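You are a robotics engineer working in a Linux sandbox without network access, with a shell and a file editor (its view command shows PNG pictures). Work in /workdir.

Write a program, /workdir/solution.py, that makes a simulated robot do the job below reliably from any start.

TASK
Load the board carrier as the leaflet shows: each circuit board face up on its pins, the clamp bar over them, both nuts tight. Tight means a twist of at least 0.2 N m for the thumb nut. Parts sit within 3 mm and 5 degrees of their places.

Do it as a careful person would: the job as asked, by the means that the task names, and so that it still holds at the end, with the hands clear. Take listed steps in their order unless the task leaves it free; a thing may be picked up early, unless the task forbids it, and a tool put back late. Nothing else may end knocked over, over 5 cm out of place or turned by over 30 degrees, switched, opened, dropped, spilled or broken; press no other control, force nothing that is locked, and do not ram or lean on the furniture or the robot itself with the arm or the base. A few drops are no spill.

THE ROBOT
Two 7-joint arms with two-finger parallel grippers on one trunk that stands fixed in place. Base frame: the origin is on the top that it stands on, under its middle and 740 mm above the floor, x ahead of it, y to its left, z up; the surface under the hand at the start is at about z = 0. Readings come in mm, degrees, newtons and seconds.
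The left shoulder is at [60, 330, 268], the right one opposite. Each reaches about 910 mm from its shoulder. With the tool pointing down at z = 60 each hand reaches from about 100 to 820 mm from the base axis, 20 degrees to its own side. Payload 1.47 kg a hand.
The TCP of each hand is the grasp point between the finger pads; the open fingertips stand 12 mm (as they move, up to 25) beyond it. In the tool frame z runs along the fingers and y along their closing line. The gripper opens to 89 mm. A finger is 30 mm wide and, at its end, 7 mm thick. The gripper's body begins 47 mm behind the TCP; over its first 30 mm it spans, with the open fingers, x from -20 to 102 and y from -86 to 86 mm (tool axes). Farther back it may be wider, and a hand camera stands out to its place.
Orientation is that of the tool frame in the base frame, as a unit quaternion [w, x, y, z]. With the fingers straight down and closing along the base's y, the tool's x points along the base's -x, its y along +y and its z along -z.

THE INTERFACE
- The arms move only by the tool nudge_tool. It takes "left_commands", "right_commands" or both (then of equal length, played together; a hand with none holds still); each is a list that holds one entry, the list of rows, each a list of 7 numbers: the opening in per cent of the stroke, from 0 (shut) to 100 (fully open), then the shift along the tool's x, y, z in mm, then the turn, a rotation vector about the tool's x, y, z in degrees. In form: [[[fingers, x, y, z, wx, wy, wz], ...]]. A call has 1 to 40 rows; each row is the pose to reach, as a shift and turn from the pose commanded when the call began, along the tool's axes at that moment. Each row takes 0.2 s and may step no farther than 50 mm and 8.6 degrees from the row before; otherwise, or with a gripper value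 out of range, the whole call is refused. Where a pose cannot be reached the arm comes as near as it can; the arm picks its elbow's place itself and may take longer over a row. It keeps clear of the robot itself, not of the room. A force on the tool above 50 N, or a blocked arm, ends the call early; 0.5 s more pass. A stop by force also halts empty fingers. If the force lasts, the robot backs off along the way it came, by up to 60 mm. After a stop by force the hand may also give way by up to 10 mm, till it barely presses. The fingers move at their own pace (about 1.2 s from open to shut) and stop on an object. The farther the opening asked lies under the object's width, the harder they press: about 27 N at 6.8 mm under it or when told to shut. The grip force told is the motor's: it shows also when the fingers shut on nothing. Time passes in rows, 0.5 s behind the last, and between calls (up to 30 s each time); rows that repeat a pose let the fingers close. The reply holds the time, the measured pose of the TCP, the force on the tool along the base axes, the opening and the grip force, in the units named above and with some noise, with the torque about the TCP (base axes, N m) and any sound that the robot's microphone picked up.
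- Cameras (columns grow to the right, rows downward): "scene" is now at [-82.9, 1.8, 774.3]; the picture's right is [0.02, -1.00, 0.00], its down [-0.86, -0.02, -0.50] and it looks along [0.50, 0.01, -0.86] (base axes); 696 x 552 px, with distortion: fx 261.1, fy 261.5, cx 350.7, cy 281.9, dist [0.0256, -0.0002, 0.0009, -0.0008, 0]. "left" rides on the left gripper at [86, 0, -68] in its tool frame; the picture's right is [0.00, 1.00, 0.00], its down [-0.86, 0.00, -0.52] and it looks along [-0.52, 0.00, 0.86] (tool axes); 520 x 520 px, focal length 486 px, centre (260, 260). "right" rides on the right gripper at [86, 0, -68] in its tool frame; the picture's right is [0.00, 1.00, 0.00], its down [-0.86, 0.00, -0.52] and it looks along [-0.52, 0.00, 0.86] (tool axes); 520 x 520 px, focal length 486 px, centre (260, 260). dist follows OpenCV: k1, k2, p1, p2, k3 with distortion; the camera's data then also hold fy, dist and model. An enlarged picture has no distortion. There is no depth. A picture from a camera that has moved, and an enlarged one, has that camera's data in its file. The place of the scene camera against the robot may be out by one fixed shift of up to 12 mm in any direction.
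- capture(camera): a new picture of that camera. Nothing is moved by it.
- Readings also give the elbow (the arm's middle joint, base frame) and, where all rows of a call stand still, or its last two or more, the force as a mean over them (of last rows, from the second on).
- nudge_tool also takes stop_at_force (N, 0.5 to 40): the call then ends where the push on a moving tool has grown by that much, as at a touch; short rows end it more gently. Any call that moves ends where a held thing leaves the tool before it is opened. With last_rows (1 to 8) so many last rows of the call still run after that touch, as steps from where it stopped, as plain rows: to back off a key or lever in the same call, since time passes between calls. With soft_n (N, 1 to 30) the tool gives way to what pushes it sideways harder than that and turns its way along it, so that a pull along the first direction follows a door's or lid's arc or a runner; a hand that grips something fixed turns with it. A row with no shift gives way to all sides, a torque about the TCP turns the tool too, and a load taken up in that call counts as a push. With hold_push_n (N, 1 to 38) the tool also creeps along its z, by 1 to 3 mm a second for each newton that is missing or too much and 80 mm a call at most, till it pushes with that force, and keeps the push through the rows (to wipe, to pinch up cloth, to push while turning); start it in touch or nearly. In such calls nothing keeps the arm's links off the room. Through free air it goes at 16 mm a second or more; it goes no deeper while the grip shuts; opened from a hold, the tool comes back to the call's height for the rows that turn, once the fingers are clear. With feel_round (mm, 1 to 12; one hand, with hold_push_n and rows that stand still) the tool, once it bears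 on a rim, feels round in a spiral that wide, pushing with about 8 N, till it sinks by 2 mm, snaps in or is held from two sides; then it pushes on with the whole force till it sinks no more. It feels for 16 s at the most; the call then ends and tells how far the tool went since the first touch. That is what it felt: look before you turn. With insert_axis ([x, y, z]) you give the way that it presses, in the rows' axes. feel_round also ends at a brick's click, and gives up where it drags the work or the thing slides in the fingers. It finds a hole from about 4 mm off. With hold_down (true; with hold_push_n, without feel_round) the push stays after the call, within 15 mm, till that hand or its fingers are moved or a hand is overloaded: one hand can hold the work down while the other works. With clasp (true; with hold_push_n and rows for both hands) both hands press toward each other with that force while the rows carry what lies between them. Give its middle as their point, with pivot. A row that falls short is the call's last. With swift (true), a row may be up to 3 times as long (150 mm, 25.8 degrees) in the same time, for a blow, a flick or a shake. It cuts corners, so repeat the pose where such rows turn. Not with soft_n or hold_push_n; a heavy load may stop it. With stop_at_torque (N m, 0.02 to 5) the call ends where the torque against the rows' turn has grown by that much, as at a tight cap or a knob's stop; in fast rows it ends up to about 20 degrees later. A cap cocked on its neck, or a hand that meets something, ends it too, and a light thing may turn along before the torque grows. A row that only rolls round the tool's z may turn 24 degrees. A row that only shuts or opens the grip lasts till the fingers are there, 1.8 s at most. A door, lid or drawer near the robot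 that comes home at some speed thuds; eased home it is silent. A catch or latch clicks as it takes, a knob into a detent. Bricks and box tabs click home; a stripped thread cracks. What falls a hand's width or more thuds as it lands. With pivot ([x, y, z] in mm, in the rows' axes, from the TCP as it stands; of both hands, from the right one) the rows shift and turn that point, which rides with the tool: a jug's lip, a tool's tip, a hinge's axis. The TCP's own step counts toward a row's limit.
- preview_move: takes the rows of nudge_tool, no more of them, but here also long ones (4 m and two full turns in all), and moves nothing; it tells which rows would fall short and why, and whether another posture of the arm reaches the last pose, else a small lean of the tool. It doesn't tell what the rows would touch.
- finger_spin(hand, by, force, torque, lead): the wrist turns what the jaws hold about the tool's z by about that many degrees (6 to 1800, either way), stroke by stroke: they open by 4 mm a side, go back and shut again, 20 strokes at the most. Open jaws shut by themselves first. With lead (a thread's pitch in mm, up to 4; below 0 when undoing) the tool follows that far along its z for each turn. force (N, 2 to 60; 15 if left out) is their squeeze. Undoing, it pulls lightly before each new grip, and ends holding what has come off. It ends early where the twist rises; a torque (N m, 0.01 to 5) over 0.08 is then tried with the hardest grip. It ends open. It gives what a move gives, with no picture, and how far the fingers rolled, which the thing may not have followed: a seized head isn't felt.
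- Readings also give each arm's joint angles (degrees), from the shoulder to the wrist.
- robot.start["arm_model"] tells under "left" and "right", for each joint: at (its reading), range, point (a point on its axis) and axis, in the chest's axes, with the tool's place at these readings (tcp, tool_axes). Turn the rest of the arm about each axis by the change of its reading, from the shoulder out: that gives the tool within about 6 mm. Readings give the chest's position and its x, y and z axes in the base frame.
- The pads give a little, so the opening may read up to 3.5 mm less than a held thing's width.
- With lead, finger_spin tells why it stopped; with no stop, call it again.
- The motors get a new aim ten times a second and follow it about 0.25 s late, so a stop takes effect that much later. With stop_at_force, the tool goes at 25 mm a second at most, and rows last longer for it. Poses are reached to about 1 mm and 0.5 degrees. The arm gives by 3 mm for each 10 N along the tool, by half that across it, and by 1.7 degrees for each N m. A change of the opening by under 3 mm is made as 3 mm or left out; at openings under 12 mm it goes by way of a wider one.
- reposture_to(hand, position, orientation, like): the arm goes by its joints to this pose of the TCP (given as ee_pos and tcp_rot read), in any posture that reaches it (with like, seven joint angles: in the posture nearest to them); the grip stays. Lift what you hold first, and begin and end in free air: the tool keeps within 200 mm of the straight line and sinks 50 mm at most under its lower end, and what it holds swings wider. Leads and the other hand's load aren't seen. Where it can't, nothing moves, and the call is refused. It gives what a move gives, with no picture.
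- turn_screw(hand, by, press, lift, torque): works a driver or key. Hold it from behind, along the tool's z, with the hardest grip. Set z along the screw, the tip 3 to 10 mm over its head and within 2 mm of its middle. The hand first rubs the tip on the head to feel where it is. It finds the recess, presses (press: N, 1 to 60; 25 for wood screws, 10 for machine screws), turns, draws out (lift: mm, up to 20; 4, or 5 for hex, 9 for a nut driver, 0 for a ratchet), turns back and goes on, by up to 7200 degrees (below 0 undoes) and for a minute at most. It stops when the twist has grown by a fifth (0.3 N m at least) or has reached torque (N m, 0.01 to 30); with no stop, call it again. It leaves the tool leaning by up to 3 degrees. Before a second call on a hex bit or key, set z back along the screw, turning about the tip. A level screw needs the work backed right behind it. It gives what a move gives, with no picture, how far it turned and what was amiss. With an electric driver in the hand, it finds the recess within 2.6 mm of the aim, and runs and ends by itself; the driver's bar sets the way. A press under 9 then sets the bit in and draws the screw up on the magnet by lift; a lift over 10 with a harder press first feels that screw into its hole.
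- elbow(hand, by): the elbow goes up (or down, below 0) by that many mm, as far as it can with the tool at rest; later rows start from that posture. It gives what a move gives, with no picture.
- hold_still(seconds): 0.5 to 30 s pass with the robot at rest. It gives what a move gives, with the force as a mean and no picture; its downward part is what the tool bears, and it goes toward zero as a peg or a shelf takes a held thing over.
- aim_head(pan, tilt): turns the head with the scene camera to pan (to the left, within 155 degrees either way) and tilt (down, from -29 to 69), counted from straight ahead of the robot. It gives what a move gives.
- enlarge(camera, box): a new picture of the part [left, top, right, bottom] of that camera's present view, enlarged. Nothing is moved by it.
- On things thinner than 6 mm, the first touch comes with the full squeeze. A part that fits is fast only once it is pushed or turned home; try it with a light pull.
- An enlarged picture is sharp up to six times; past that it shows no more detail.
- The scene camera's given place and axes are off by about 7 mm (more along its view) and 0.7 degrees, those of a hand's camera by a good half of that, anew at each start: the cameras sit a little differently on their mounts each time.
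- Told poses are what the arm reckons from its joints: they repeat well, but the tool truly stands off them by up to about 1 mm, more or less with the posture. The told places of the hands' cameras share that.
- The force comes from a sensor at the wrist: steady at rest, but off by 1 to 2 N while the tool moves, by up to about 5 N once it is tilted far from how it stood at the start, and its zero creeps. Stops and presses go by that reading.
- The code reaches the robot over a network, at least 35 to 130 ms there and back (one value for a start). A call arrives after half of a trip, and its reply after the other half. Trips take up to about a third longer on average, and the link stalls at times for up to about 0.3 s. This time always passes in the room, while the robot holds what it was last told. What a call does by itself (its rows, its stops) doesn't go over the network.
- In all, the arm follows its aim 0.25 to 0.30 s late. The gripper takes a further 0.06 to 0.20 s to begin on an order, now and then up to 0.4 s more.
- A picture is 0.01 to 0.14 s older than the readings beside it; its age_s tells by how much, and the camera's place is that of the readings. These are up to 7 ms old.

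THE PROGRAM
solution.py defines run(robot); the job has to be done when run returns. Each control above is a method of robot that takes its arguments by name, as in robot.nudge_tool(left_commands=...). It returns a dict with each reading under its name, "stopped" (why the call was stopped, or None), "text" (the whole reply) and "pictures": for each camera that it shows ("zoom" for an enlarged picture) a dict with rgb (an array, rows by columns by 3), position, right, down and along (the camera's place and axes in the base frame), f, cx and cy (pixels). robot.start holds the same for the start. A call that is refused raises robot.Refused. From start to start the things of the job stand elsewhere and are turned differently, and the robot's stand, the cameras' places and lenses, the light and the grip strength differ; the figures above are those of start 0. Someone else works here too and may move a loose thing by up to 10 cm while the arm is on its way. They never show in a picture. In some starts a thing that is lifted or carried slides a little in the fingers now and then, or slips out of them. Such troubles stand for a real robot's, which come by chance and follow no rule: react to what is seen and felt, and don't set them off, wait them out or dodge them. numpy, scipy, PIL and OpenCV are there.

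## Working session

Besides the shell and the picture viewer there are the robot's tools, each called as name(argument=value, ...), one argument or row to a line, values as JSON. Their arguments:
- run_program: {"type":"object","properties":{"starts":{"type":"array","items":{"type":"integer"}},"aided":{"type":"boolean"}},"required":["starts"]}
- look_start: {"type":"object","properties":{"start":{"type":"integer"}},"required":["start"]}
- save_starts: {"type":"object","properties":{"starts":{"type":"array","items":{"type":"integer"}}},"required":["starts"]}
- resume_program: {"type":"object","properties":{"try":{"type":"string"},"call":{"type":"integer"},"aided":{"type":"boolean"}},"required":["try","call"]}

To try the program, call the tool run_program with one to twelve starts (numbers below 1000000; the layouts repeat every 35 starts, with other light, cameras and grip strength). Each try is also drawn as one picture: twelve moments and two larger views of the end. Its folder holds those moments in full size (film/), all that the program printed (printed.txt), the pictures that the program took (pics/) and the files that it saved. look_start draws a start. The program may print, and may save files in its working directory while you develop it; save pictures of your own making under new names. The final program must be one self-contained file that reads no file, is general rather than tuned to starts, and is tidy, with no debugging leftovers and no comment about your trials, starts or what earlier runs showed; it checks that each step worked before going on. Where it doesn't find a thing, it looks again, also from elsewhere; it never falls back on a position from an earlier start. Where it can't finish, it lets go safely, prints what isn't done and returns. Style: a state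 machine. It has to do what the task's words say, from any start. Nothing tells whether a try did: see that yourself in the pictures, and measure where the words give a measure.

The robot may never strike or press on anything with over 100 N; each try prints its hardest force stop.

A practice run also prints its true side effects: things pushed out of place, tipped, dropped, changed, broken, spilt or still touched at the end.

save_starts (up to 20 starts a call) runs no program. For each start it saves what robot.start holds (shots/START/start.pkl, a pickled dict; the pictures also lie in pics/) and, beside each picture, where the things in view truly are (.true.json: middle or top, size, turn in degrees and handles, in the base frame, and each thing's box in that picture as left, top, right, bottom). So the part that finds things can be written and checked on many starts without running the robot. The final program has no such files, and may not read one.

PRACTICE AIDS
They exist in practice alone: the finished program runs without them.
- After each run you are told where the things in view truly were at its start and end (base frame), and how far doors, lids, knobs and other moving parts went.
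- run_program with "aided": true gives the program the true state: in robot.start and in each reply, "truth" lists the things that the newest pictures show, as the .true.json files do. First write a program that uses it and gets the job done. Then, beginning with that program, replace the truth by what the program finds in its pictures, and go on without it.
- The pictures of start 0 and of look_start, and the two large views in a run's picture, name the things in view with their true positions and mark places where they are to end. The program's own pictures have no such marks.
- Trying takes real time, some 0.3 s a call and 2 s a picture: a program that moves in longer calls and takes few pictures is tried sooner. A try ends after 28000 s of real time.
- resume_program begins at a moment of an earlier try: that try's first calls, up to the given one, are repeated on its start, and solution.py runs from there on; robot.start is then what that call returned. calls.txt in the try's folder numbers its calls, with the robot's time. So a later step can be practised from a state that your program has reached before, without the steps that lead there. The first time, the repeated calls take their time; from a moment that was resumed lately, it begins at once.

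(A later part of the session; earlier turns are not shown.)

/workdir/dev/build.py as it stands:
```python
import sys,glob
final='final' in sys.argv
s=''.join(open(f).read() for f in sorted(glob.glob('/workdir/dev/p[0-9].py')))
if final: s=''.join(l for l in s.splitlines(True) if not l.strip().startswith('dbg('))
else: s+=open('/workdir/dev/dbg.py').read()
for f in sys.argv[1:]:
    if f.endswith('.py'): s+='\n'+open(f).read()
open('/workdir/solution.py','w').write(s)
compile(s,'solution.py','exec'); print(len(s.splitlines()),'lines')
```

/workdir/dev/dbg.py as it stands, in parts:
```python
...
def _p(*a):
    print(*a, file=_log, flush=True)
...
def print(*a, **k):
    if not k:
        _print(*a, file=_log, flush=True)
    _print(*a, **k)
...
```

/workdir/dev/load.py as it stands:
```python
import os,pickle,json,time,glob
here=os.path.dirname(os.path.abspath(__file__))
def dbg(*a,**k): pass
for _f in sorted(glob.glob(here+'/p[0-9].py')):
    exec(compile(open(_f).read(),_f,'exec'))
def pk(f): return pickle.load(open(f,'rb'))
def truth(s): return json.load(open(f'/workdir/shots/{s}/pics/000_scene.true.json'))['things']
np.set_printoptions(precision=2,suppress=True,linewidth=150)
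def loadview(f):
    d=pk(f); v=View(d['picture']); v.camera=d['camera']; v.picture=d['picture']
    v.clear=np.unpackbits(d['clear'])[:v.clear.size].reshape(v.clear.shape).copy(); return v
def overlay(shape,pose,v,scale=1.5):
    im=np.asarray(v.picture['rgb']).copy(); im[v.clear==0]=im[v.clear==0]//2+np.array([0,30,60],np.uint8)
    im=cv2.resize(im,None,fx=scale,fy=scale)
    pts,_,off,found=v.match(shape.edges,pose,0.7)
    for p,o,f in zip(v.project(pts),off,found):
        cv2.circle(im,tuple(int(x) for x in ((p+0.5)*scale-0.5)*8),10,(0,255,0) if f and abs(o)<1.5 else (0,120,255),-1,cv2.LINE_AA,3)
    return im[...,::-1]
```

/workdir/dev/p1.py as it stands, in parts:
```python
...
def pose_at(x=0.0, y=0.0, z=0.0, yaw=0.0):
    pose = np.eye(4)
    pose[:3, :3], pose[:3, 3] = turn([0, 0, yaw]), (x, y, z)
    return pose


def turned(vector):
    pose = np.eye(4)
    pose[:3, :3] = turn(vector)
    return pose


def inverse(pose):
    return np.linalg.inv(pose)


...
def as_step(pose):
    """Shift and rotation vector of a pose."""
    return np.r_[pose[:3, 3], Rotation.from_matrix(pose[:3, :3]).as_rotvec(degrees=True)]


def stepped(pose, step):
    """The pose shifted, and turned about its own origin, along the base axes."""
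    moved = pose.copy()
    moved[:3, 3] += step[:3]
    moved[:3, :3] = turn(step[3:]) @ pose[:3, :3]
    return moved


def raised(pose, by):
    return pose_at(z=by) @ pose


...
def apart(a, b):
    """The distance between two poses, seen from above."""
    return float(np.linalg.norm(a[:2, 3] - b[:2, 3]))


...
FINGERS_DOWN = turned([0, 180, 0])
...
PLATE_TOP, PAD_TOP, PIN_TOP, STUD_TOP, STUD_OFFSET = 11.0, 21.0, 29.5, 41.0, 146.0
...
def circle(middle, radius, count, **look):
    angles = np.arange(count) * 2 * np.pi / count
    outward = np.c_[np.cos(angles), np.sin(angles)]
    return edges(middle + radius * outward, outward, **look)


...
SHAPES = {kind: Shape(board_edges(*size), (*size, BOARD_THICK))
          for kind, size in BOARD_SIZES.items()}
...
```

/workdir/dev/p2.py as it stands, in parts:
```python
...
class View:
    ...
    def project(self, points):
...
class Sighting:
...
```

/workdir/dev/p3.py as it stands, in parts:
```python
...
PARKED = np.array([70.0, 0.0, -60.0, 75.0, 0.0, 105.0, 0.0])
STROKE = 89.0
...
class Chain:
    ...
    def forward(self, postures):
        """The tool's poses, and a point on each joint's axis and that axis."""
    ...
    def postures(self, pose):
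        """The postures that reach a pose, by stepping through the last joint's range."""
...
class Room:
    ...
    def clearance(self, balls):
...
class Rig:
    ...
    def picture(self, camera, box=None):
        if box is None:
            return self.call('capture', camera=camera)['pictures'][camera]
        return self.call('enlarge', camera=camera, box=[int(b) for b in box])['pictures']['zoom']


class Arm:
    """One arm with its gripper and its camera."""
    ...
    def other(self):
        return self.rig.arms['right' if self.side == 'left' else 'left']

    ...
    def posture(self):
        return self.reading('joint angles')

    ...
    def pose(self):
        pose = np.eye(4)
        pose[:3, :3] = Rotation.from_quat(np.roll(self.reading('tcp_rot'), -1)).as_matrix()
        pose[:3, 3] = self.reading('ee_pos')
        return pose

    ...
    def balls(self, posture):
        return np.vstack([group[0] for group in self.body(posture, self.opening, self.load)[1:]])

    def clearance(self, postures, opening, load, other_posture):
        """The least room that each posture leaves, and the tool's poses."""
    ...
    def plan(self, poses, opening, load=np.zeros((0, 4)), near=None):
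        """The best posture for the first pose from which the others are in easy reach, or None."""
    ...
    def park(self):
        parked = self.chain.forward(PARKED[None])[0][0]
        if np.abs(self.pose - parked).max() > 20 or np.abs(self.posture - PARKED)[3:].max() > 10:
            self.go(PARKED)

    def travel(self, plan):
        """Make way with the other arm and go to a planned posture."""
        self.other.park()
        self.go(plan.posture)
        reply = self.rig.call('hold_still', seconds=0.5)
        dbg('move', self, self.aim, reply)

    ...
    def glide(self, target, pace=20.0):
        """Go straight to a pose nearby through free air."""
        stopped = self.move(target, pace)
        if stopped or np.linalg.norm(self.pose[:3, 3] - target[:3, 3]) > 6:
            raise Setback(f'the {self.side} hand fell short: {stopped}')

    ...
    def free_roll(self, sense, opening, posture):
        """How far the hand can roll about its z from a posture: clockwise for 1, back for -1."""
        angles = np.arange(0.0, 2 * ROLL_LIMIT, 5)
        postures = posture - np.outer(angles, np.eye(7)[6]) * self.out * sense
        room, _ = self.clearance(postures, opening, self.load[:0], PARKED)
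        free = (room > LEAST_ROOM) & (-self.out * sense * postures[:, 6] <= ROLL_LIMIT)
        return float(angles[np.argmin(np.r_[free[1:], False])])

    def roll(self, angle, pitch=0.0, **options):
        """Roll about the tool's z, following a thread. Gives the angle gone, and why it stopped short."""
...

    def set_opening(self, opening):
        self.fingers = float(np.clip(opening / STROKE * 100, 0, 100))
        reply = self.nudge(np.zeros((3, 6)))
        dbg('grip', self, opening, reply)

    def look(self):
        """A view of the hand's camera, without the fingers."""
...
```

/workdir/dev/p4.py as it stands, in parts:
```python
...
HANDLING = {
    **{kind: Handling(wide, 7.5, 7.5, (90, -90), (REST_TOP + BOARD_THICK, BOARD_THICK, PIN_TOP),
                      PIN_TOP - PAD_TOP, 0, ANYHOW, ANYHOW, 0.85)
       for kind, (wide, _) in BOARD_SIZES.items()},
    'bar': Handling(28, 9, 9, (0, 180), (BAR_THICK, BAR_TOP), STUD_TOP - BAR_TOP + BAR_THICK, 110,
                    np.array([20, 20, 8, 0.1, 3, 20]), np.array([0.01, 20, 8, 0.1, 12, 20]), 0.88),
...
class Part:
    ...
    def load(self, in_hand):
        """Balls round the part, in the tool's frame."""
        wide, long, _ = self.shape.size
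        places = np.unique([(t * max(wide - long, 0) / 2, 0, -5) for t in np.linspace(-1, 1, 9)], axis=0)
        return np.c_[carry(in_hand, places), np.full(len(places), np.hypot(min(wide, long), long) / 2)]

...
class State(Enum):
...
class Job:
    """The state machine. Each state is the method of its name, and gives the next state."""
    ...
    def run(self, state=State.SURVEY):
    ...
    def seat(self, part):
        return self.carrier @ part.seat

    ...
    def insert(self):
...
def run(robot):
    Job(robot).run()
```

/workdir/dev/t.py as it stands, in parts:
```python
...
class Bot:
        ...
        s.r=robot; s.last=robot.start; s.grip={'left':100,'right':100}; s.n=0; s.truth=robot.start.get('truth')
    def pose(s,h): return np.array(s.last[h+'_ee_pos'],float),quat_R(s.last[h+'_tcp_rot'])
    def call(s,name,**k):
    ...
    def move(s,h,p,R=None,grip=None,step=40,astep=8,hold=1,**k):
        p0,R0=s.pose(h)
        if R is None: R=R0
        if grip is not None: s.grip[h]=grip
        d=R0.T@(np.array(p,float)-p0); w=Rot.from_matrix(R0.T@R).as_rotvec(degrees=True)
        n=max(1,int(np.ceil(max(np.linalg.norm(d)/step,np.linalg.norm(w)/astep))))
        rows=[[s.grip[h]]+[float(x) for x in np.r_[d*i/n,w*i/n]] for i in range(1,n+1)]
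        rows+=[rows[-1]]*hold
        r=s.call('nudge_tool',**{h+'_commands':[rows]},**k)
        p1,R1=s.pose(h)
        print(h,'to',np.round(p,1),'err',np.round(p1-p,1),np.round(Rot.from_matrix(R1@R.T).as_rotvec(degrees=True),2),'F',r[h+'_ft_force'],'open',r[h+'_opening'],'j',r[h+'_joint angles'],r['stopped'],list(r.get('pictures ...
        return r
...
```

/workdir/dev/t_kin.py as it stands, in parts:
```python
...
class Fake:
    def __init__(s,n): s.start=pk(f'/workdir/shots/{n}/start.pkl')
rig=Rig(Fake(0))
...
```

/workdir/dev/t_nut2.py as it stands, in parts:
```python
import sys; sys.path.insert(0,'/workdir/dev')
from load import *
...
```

```bash
cd /workdir; cat > dev/t_dry.py <<'E'
import sys; sys.path.insert(0,'/workdir/dev')
import load
from load import *
from types import SimpleNamespace as NS
EDGE={}
class Fake:
    class Refused(Exception): pass
    def __init__(s,n):
        s.start=pk(f'/workdir/shots/{n}/start.pkl'); s.r=dict(s.start); s.minroom=99; s.nrolls=0; s.ngo=0
    def set(s,side,q,pose):
        s.r=dict(s.r); s.r[side+'_joint angles']=list(q); s.r[side+'_ee_pos']=list(pose[:3,3]); s.r[side+'_tcp_rot']=list(np.roll(Rotation.from_matrix(pose[:3,:3]).as_quat(),1)); s.r['stopped']=None
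    def reposture_to(s,hand,position,like,orientation):
        a=s.job.rig.arms[hand]; s.set(hand,like,a.chain.forward(np.array([like]))[0][0]); s.ngo+=1; return s.r
    def hold_still(s,seconds): s.r['stopped']=None; return s.r
    def aim_head(s,**k): s.r['stopped']=None; return s.r
    def nudge_tool(s,left_commands=None,right_commands=None,**k):
        side='left' if left_commands else 'right'; rows=(left_commands or right_commands)[0]; a=s.job.rig.arms[side]
        assert len(rows)<=40
        row=np.array(rows[-1]); pose=a.pose@stepped(np.eye(4),row[1:]); q=a.posture.copy()
        if np.abs(row[1:]).max()>0:
            if abs(row[6])>3 and np.abs(row[[1,2,4,5]]).max()==0: q[6]-=a.out*row[6]; s.nrolls+=1
            else:
                Q=a.chain.postures(pose)
                if not len(Q): print('   !! unreachable',pose[:3,3])
                else:
                    d=np.abs(Q-q)@np.array([.3,1,.3,1,1,1,1]); q=Q[d.argmin()]
                    if d.min()>70: print('   !! jump',d.min(),a.posture,q)
            room=a.clearance(q[None],a.opening,a.load,a.other.posture)[0][0]
            if room<5: print('   !! room',room,s.job.part.name,pose[:3,3])
            s.minroom=min(s.minroom,room)
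        s.set(side,q,pose); s.r[side+'_opening']=row[0]*.89; return s.r
class Dry(Job):
    def survey(s):
        if s.carrier is None:
            T=s.T; c=[t for t in T if 'carrier' in t['name']][0]; s.carrier=pose_at(*c['centre'][:2],PLATE_TOP,c['yaw'])
            l=[t for t in T if 'leaflet' in t['name']][0]
            s.rig.room.leaflet=pose_at(*l['centre'][:2],0,l['yaw'])@pose_at(y=-96)@turned([60,0,0])
            left=s.rig.arms['left']; s.rig.room.cabinet=max(480,(left.balls(left.posture)@(0,1,0,1)).max()+15)
            for a in s.arms: a.park()
            rest=[t for t in T if 'rest' in t['name']]
            s.rig.room.cabinet=max(480,max(t['centre'][1] for t in rest)+170,left.balls(PARKED)[:,1].max())
            for a in s.arms[::-1]:
                plans=[]
                for yaw in range(0,360,20): plans+=filter(None,[a.plan([pose_at(*s.carrier[:2,3],165,yaw)@FINGERS_DOWN@pose_at(x=70)],STROKE)])
                plans=sorted((p for p in plans if p.cost<4),key=lambda p:p.posture[6])
                if len(plans)<8: print('   !! calib',a.side,len(plans))
                for i in np.linspace(0,len(plans)-1,4).round().astype(int): a.travel(plans[i])
            for p in s.parts: p.place=pose_at(y=400*p.side)@s.seat(p)
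            for kind in SHAPES:
                P=[pose_at(*t['centre'][:2],HANDLING[kind].tops[0],t['yaw']) for t in T if kind in t['name']]
                parts=[p for p in s.parts if p.kind==kind]
                if len(P)<len(parts):
                    if kind=='nut': P.append(pose_at(180,-470,18))
                    else:
                        r=max(rest,key=lambda t:t['centre'][1]) if kind!='narrow' else min(rest,key=lambda t:t['centre'][1])
                        off={'small':(-42,-48,0),'large':(42,-48,180),'narrow':(42,-48,180)}[kind]
                        P.append(pose_at(*r['centre'][:2],16.6,r['yaw'])@pose_at(off[0],off[1],0,off[2]))
                for i,j in zip(*linear_sum_assignment([[apart(p.place,x) for x in P] for p in parts])): parts[i].place,parts[i].seen=P[j],True
        for a in s.arms: a.park()
        s.scene_is_fresh=True; return State.CHOOSE
    def sight(s,view,near,radius): return s.part.place
    def is_gripped(s): return True
    def is_seated(s,view): return True
    def measure_hold(s,v): pass
    def measure_carrier(s,v): pass
    def lower(s,goal,entry):
        h=6.3 if s.part.kind=='nut' and entry!=8 else 0
        t=goal@inverse(s.in_hand); s.arm.glide(raised(t,entry+4)); s.arm.glide(raised(t,h)); return h
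    def screw(s,limit,target):
        a=s.arm; s.note.append('arc %d/%d'%(a.free_roll(1,35,a.posture),a.free_roll(1,35,a.posture)+a.free_roll(-1,35,a.posture)))
        Job.screw(s,min(limit,400),target); a.glide(raised(a.aim,min(0,s.seat(s.part)[2,3]+1-(a.pose@s.in_hand)[2,3]))); return 10,1
Arm.look=lambda s:None
load.fit=lambda shape,pose,*a:Sighting(pose,1,1)
def dbg2(what,*a):
    if what=='print' and a[0]=='pick': J.note.append('%s%.1f%s'%(a[1][0][1][0].upper(),a[1][0][0],'/lean%d'%a[1][0][2] if a[1][0][2] else ''))
    if what=='state' and a[0].name=='STAGE': J.note.append('STAGE')
load.dbg=dbg2
for n in map(int,sys.argv[1:]):
    t0=time.time(); f=Fake(n); J=f.job=Dry(f); J.T=truth(n); J.note=[]
    print('== %d'%n,end=' '); J.run(); print('   ',' '.join(J.note),'| room %.0f go %d cab %.0f %.0fs'%(f.minroom,f.ngo,J.rig.room.cabinet,time.time()-t0),flush=True)
E
(OMP_NUM_THREADS=1 timeout 550 python dev/t_dry.py 0 5 6 9 10 16 > /tmp/d1.txt 2>&1 &) ; OMP_NUM_THREADS=1 timeout 550 python dev/t_dry.py 11 14 26 30 32 4 > /tmp/d2.txt 2>&1; sleep 20; cat /tmp/d1.txt /tmp/d2.txt | cut -c1-260
```

```text
== 0 The carrier is loaded.
    L1.9 R1.4 R2.3 L2.0 R1.8 R1.1 R2.0 R1.3 R1.8 L0.1 arc 285/305 L3.7 arc 285/310 L-1.4 arc 285/305 R-1.2 arc 275/310 | room 10 go 49 cab 480 6s
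== 5    !! jump 72.28336925045697 [ 57.49  44.44  -8.43  76.29   6.83  59.75 -18.  ] [ 58.06  28.41  -9.99 110.04   7.07  42.13 -22.  ]
approach: the second nut is out of reach
approach: the second nut is out of reach
approach: the second nut is out of reach
approach: the second nut is out of reach
approach: the second nut is out of reach
approach: the second nut is out of reach
approach: the second nut is out of reach
approach: the second nut is out of reach
Not done: the second nut isn't in place; the first nut isn't tight
    L4.3 L3.2 L2.9 L10.3/lean15 R2.3 R1.5 L2.2 R2.2 R1.9 R-1.2 arc 275/305 | room 25 go 42 cab 544 8s
== 6    !! jump 71.88429902913484 [  -9.23  -28.14  -19.96  167.01  -14.33   40.57 -116.  ] [ 16.07 -31.11 -42.11 172.8  -35.39  36.74 -92.  ]
The carrier is loaded.
    L2.0 R2.3 L2.3 L3.1 L2.8 L2.9 R3.1 R3.5 R5.0 R-0.7 arc 255/305 R10.5/lean15 STAGE R-1.0 arc 245/305 R-1.2 arc 285/310 R-0.8 arc 240/305 | room 6 go 50 cab 502 9s
== 9 wind: there is no room to turn the second nut
wind: there is no room to turn the second nut
wind: there is no room to turn the second nut
wind: there is no room to turn the second nut
wind: there is no room to turn the second nut
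wind: there is no room to turn the second nut
wind: there is no room to turn the second nut
wind: there is no room to turn the second nut
Not done: the second nut isn't in place; the first nut isn't tight
    L2.0 R2.7 R2.9 L3.1 R3.0 R3.1 L2.2 R7.8 R9.1 L0.0 arc 280/305 R5.5 arc 5/10 R4.0 arc 5/10 R4.0 arc 5/10 R4.0 arc 5/10 R4.0 arc 5/10 R4.0 arc 5/10 R4.0 arc 5/10 R4.0 arc 5/10 | room 7 go 67 cab 480 8s
== 10 The carrier is loaded.
    L7.6/lean15 R1.8 L2.1 L1.7 R1.9 L2.3 L4.3 R1.9 L6.1 R0.1 arc 280/305 R-1.1 arc 280/305 R-1.2 arc 275/305 L-1.1 arc 265/310 | room 13 go 49 cab 633 7s
== 16    !! jump 103.39256039760723 [  53.05  -32.7    -3.95  169.43   -3.11   43.25 -124.  ] [  19.39  -33.1    48.46  172.91   41.45   38.13 -148.  ]
   !! jump 79.30780463619426 [  33.71  -40.2     1.17  168.75    0.96   51.45 -112.  ] [  11.6   -39.05   39.12  172.85   34.35   44.79 -128.  ]
approach: the second nut is out of reach
approach: the second nut is out of reach
approach: the second nut is out of reach
approach: the second nut is out of reach
approach: the second nut is out of reach
approach: the second nut is out of reach
approach: the second nut is out of reach
approach: the second nut is out of reach
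Not done: the second nut isn't in place; the first nut isn't tight
    R4.7 R1.6 R5.1 R3.0 R2.1 R1.6 R2.9 R1.8 R5.1 R0.8 arc 285/310 | room 16 go 40 cab 480 6s
== 11 approach: the first nut is out of reach
approach: the first nut is out of reach
approach: the first nut is out of reach
approach: the first nut is out of reach
approach: the first nut is out of reach
approach: the first nut is out of reach
approach: the first nut is out of reach
approach: the first nut is out of reach
Not done: the first nut isn't in place; the second nut isn't in place
    L2.9 R1.7 L1.6 L1.5 R2.1 R1.5 L1.4 R2.1 R3.6 | room 22 go 44 cab 523 6s
== 14 The carrier is loaded.
    L1.9 L2.3 L5.9/lean15 L1.4 R1.6 L2.9 R2.6 R1.3 R4.9 L0.7 arc 260/305 R4.2 arc 260/305 L-1.3 arc 260/305 R-1.1 arc 285/305 | room 11 go 55 cab 503 5s
== 26 The carrier is loaded.
    L1.8 L2.5 R2.9 L1.8 R2.0 L3.1 R2.4 R6.1 L3.5 L-1.2 arc 270/305 R5.9/lean15 STAGE R1.0 arc 175/185 R-1.2 arc 270/305 R0.3 arc 5/40 | room 13 go 51 cab 480 10s
== 30    !! jump 83.38145628352498 [-30.07 -36.02   5.63 172.48   4.81  43.52 -58.  ] [-59.13 -33.16  44.42 172.75  37.83  38.64 -80.  ]
The carrier is loaded.
    L1.7 L1.8 L2.7 L1.3 R1.3 L6.4 R2.9 L2.6 L2.0 L-1.3 arc 270/305 R4.4 arc 265/310 L-1.5 arc 270/305 L-1.1 arc 270/305 | room 7 go 48 cab 544 4s
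== 32 approach: the first nut is out of reach
approach: the first nut is out of reach
approach: the first nut is out of reach
approach: the first nut is out of reach
approach: the first nut is out of reach
approach: the first nut is out of reach
approach: the first nut is out of reach
approach: the first nut is out of reach
Not done: the first nut isn't in place; the second nut isn't in place
    L2.9 R1.5 R2.5 L1.8 R1.8 R3.7 R4.3 R1.5 R6.0 | room 12 go 43 cab 482 4s
== 4    !! jump 73.10988094075627 [100.03   5.06 -56.6  151.12   9.52  26.4   38.  ] [ 70.4   -8.66 -28.96 149.26  -6.72  38.52  50.  ]
   !! jump 90.85916505427404 [ 62.28 -37.46  22.57 171.64  -0.26  49.82 114.  ] [ 33.27 -43.64  61.1  172.9   34.58  45.51  90.  ]
   !! jump 130.30058336980255 [  2.11 -40.93   3.66 169.09   3.05  51.82 126.  ] [-41.88 -51.03  53.71 172.98  49.59  55.39  88.  ]
   !! jump 123.01080950217496 [  2.55 -36.28   7.93 166.37   6.13  49.81 128.  ] [-37.34 -50.78  46.39 172.75  42.61  55.95  92.  ]
The carrier is loaded.
    L2.2 L1.5 L1.6 L1.7 R1.5 R6.3/lean15 L1.8 L1.9 L1.6 L1.1 arc 240/305 L0.6 arc 265/305 L-0.3 arc 235/305 L-1.3 arc 260/305 | room 28 go 49 cab 673 8s
```

```bash
cd /workdir; ls runs/009_start9 runs/009_start9/pics | head -60; python - <<'E'
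import cv2,glob,numpy as np
fs=sorted(glob.glob('/workdir/runs/009_start9/pics/*.png'))+sorted(glob.glob('/workdir/runs/009_start26/pics/*.png'))
print(len(fs))
ims=[cv2.putText(cv2.resize(cv2.imread(f),(260,260)),f.split('start')[1].replace('/pics',''),(2,14),0,0.45,(255,255,255)) for f in fs[:35]]
while len(ims)%7: ims.append(ims[0]*0)
cv2.imwrite('/workdir/v.png',np.vstack([np.hstack(ims[i:i+7]) for i in range(0,len(ims),7)]))
E
```

```text
runs/009_start9:
calls.txt
film
film.png
pics
printed.txt
s.pkl
s.png
solution.py
t0.pkl
t0.png
t1.pkl
t1.png
t2.pkl
t2.png

runs/009_start9/pics:
000_left.json
000_left.png
000_right.json
000_right.png
000_scene.json
000_scene.png
005_scene.json
005_scene.png
006_zoom.json
006_zoom.png
007_zoom.json
007_zoom.png
008_zoom.json
008_zoom.png
14
```

View /workdir/v.png

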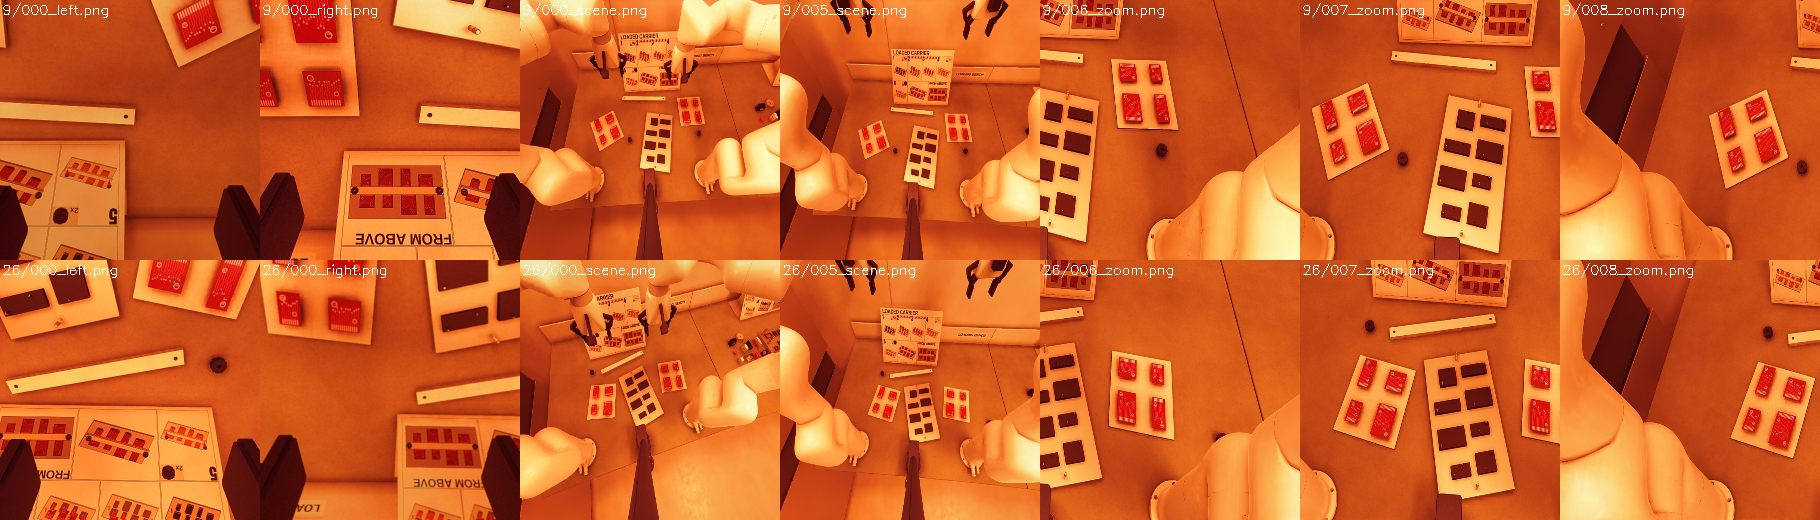

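```bash
cd /workdir; cat > dev/x3.py <<'E'
def run(robot):
    job=Job(robot); rig=job.rig
    for a in job.arms: a.park()
    arm=rig.arms['right']
    for i,(x,y,z,yaw,lean) in enumerate([(240,-120,330,150,-35),(150,-150,330,120,-25),(230,-60,200,165,-30),(240,-120,450,150,-60)]):
        pose=pose_at(x,y,z,yaw)@FINGERS_DOWN@turned([0,lean,0])
        best=[(a.plan([pose],89),a) for a in job.arms]; best=[b for b in best if b[0]]
        if not best: print('no plan',i); continue
        plan,a=min(best,key=lambda b:b[0].cost)
        try: a.travel(plan); a.look()
        except Setback as e: print(e)
    arm.set_opening(35)
    pose=pose_at(170,-60,110,200)@FINGERS_DOWN
    arm.travel(arm.plan([pose],35))
    goal=pose_at(100,-33,66,200)@FINGERS_DOWN
    s=as_step(inverse(arm.aim)@goal)
    for sense in (1,-1):
        rows=[[39,*s]]+[[39,*s[:3],0,0,sense*k] for k in range(15,181,15)]
        r=robot.preview_move(right_commands=[[[float(v) for v in row] for row in rows]])
        _p(sense,arm.posture,r['text'])
E
python dev/build.py dev/x3.py
```

```text
1517 lines
```

run_program(
  starts=[9],
)

```text
start 9: the program ran to its end; ended at 25 s after 19 calls; force stops 0; side effects: none; picture: runs/015_start9/film.png
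truly, at the start (base frame, mm): board carrier middle [244.0, -58.0, 20.0], turned 170.0 degrees; narrow circuit board middle [347.0, 340.0, 16.0], turned -63.0 degrees; large circuit board middle [368.0, -267.0, 16.0], turned -90.0 degrees; small circuit board middle [262.0, 297.0, 16.0], turned -63.0 degrees; square circuit board middle [385.0, 265.0, 16.0], turned -63.0 degrees; square circuit board middle [464.0, -266.0, 16.0], turned 90.0 degrees; narrow circuit board middle [369.0, -351.0, 16.0], turned 90.0 degrees; large circuit board middle [299.0, 222.0, 16.0], turned 117.0 degrees; small circuit board middle [465.0, -350.0, 16.0], turned 90.0 degrees; clamp bar middle [514.0, 25.0, 6.0], turned -94.0 degrees; thumb nut middle [252.0, 123.0, 9.0], turned 137.0 degrees; thumb nut middle [267.0, -335.0, 9.0], turned -133.0 degrees; board rest middle [417.0, -309.0, 8.0], turned -90.0 degrees; leaflet middle [669.0, -42.0, 133.0], turned -90.0 degrees; board rest middle [323.0, 281.0, 8.0], turned -63.0 degrees
truly, at the end (base frame, mm): board carrier middle [244.0, -58.0, 20.0], turned 170.0 degrees; narrow circuit board middle [347.0, 340.0, 16.0], turned -63.0 degrees; small circuit board middle [262.0, 297.0, 16.0], turned -63.0 degrees; square circuit board middle [385.0, 265.0, 16.0], turned -63.0 degrees; narrow circuit board middle [369.0, -351.0, 16.0], turned 90.0 degrees; large circuit board middle [299.0, 222.0, 16.0], turned 117.0 degrees; clamp bar middle [514.0, 25.0, 6.0], turned -94.0 degrees; thumb nut middle [252.0, 123.0, 9.0], turned 137.0 degrees; thumb nut middle [267.0, -335.0, 9.0], turned -133.0 degrees; board rest middle [417.0, -309.0, 8.0], turned -90.0 degrees; board rest middle [323.0, 281.0, 8.0], turned -63.0 degrees
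```

```bash
cd /workdir; cat runs/015_start9/log.txt | cut -c1-900; python - <<'E'
import sys; sys.path.insert(0,'/workdir/dev')
from load import *
ims=[]
for f in sorted(glob.glob('/workdir/runs/015_start9/v*.pkl')):
    v=loadview(f); im=np.asarray(v.picture['rgb'])[...,::-1].copy()
    for z in range(0,800,50):
        for x in range(-100,101,50):
            p=v.project(np.array([[x,0,z]],float))[0]
            if abs(p).max()<2000: cv2.circle(im,tuple(p.astype(int).tolist()),2,(0,255,0) if x else (255,255,255),-1); 
            if x==100 and abs(p).max()<2000: cv2.putText(im,str(z),tuple(p.astype(int).tolist()),0,0.35,(255,255,0))
    ims.append(im)
cv2.imwrite('/workdir/v.png',np.hstack(ims))
E
```

```text
   go left [493. 254. 478.] q [ 70.   0. -60.  75.   0. 105.   0.] dq 9.6 err [-0.2  -0.44  0.27  0.12 -0.01 -0.12] 
   go right [ 493. -254.  478.] q [ 70.   0. -60.  75.   0. 105.   0.] dq 6.6 err [-0.19 -0.31  0.55  0.1   0.12  0.14] 
   go right [ 240. -120.  330.] q [ 86. -44. -44. 131.   5.  89.  82.] dq 4.8 err [-0.32  0.51  0.19  0.22 -0.12 -0.03] 
   move [ 240.  -119.9  330.1] err [ 0.03 -0.46  0.22  0.08 -0.1  -0.1 ] F [-0.3  0.1  0.5] o 89.0 
   go right [ 150. -150.  330.] q [ 75. -72. -20. 151.   1.  85. 126.] dq 3.8 err [-0.1   0.21  0.54 -0.03  0.05 -0.13] 
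   move [ 149.9 -150.   330. ] err [-0.14  0.27 -0.14 -0.08 -0.04 -0.11] F [-0.1  0.   0.3] o 89.0 
   go right [230. -60. 200.] q [103. -29. -57. 140.   3.  70.  66.] dq 3.8 err [ 0.43  0.02  0.3  -0.22 -0.15  0.07] 
   move [230.  -59.9 200.1] err [-0.29  0.12  0.03 -0.18 -0.01  0.16] F [-0.2  0.2  0.3] o 89.0 
   go right [ 240. -120.  450.] q [115. -69. -55. 117.   7.  95. 108.] dq 9.9 err [0.33 0.4  0.04 0.3  0.2  0.06] 
   move [ 240.  -120.   450.1] err [-0.08  0.09 -0.31  0.12  0.12  0.04] F [-0.1  0.3  0.8] o 89.0 
   grip 35 -> 35.2 0.1 F [-0.2  0.3  0.7] 
   go right [170. -60. 110.] q [ 84. -25. -18. 162. -11.  43.  56.] dq 2.8 err [-0.28  0.05  0.41 -0.    0.    0.09] 
   move [169.9 -60.  110. ] err [-0.04  0.06 -0.01  0.02 -0.11 -0.03] F [-0.3  0.   0.1] o 35.2 
1 [ 81.5 -25.1 -14.9 161.6  -9.1  43.1  54.7] right hand would fall short: row 13 (row 13: joint 7 at its end (1 is at the shoulder); short by 0.0 mm and 11.0 degrees; another posture of the arm reaches the last pose)
-1 [ 81.5 -25.1 -14.9 161.6  -9.1  43.1  54.7] right hand would fall short: row 10, 11, 12, 13 (row 10: the arm would meet the robot's body; short by 0.0 mm and 7.0 degrees; another posture of the arm reaches the last pose)
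```

View /workdir/v.png

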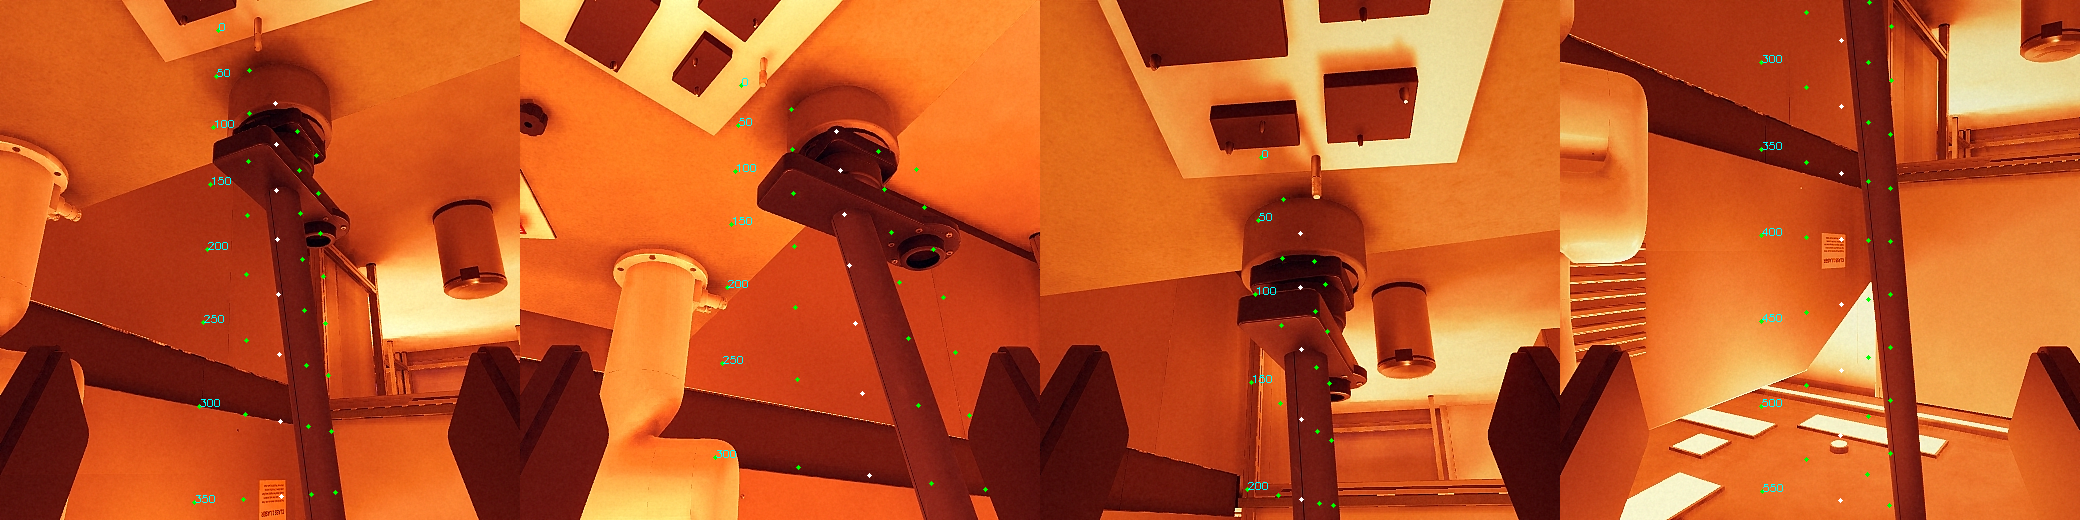

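```bash
cd /workdir; python - <<'E'
import sys; sys.path.insert(0,'/workdir/dev')
from load import *
ims=[]
def box(x0,x1,y,z0,z1):
    c=[(x,s*y,z) for x in (x0,x1) for s in (-1,1) for z in (z0,z1)]
    return [(c[i],c[j]) for i in range(8) for j in range(i) if bin(i^j).count('1')==1]
for f,(cx,cy) in zip(sorted(glob.glob('/workdir/runs/015_start9/v*.pkl')),[(280,160),(330,180),(270,300)]):
    v=loadview(f); im=(255*(np.asarray(v.picture['rgb'])[...,::-1]/255.)**0.5).astype(np.uint8)
    im=cv2.resize(im,None,fx=2.5,fy=2.5,interpolation=cv2.INTER_CUBIC)
    P=lambda p:tuple((v.project(np.array([p],float))[0]*2.5).astype(int).tolist())
    for a,b in box(-90,62,22,108,128): cv2.line(im,P(a),P(b),(0,255,0),1)
    for z in (0,45):
        for t in range(0,360,10): cv2.circle(im,P((45*np.cos(np.radians(t)),45*np.sin(np.radians(t)),z)),1,(255,255,0),-1)
    for z in range(130,500,10): cv2.circle(im,P((-8-(z-130)*0.155,0,z)),2,(255,255,255),-1)
    ims.append(cv2.getRectSubPix(im,(600,700),(cx*2.5,cy*2.5)))
cv2.imwrite('/workdir/v.png',np.hstack(ims))
E
```

```text
(no output)
```

View /workdir/v.png

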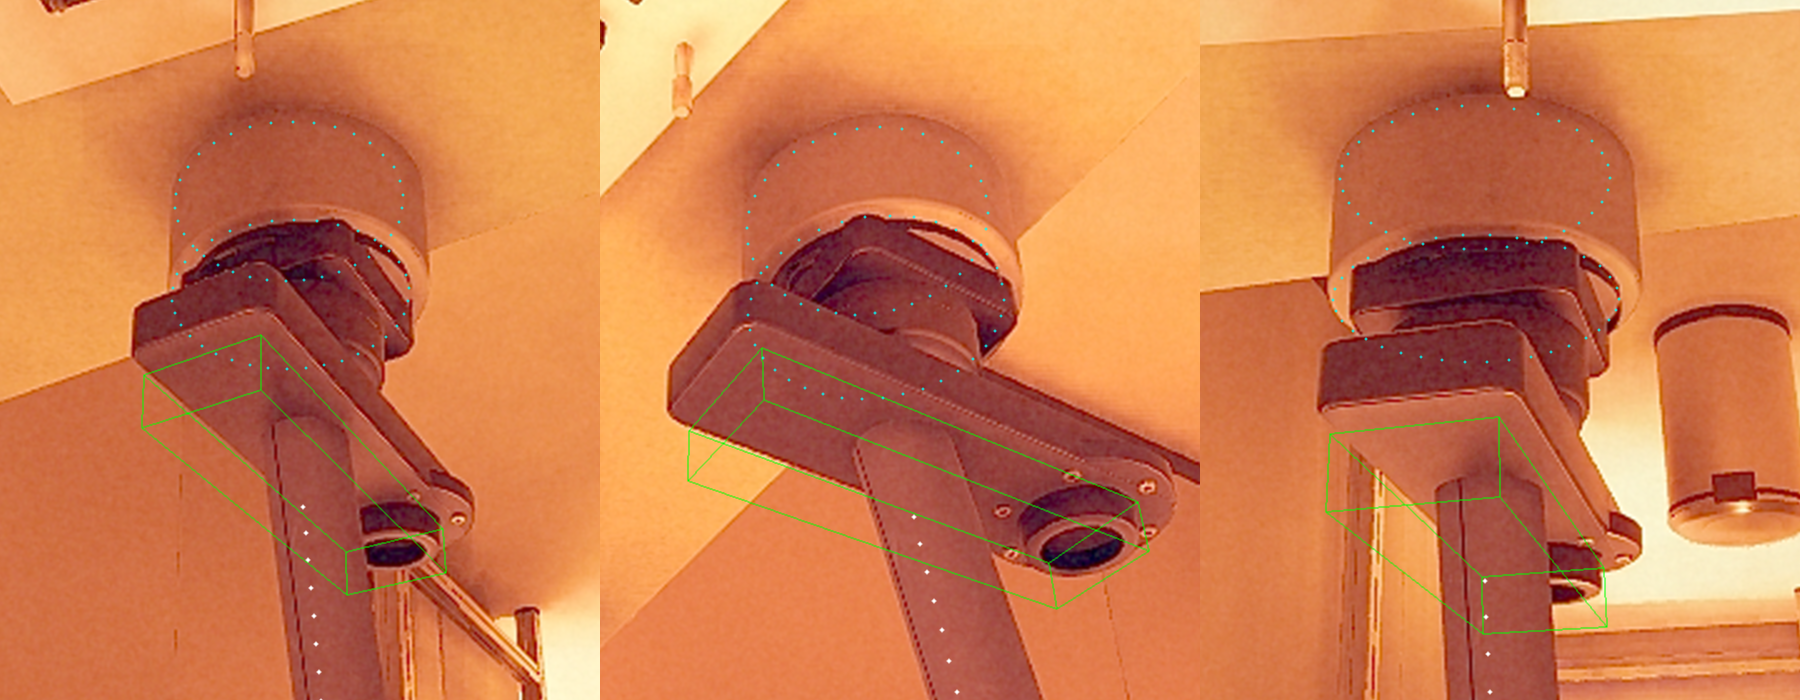

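```bash
cd /workdir; python - <<'E'
import sys; sys.path.insert(0,'/workdir/dev')
from load import *
from scipy.optimize import least_squares
V=[loadview(f) for f in sorted(glob.glob('/workdir/runs/015_start9/v*.pkl'))]
C=[(280,160),(330,180),(270,300)]
def tri(*px):
    obs=[(np.array(p)-(600*i+300,350))/2.5+C[i] for i,p in enumerate(px)]
    r=least_squares(lambda x:np.concatenate([V[i].project(x[None])[0]-o for i,o in enumerate(obs)]),np.array([50.,0,100])); return r.x,r.cost
print('top left',tri((133,357),(668,408),(1320,410)))
print('top right',tri((267,309),(745,322),(1518,388)))
print('bottom right',tri((265,262),(740,282),(1517,322)))
print('tube foot',tri((312,432),(907,442),(1490,490)))
print('lens',tri((400,548),(1080,545),(1565,585)))
v=V[3]
for px in [(1880-1560,200),(1908-1560,515)]:
    d=np.r_[(np.array(px)-v.centre)/v.focal,1]@v.camera[:3,:3].T; o=v.camera[:3,3]; print(o-d*o[1]/d[1])
E
```

```text
top left (array([ 70.21,  21.45, 104.32]), np.float64(3.398872876247475))
top right (array([ 70.95, -28.27, 105.45]), np.float64(4.3299053852122675))
bottom right (array([ 72.46, -28.44,  89.08]), np.float64(8.087158947872672))
tube foot (array([ -5.12,  -3.63, 103.06]), np.float64(4.71177059941431))
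lens (array([-75.5 ,  -8.29, 118.76]), np.float64(15.902787317721298))
[-74.51   0.   363.42]
[-150.16    0.    682.4 ]
```

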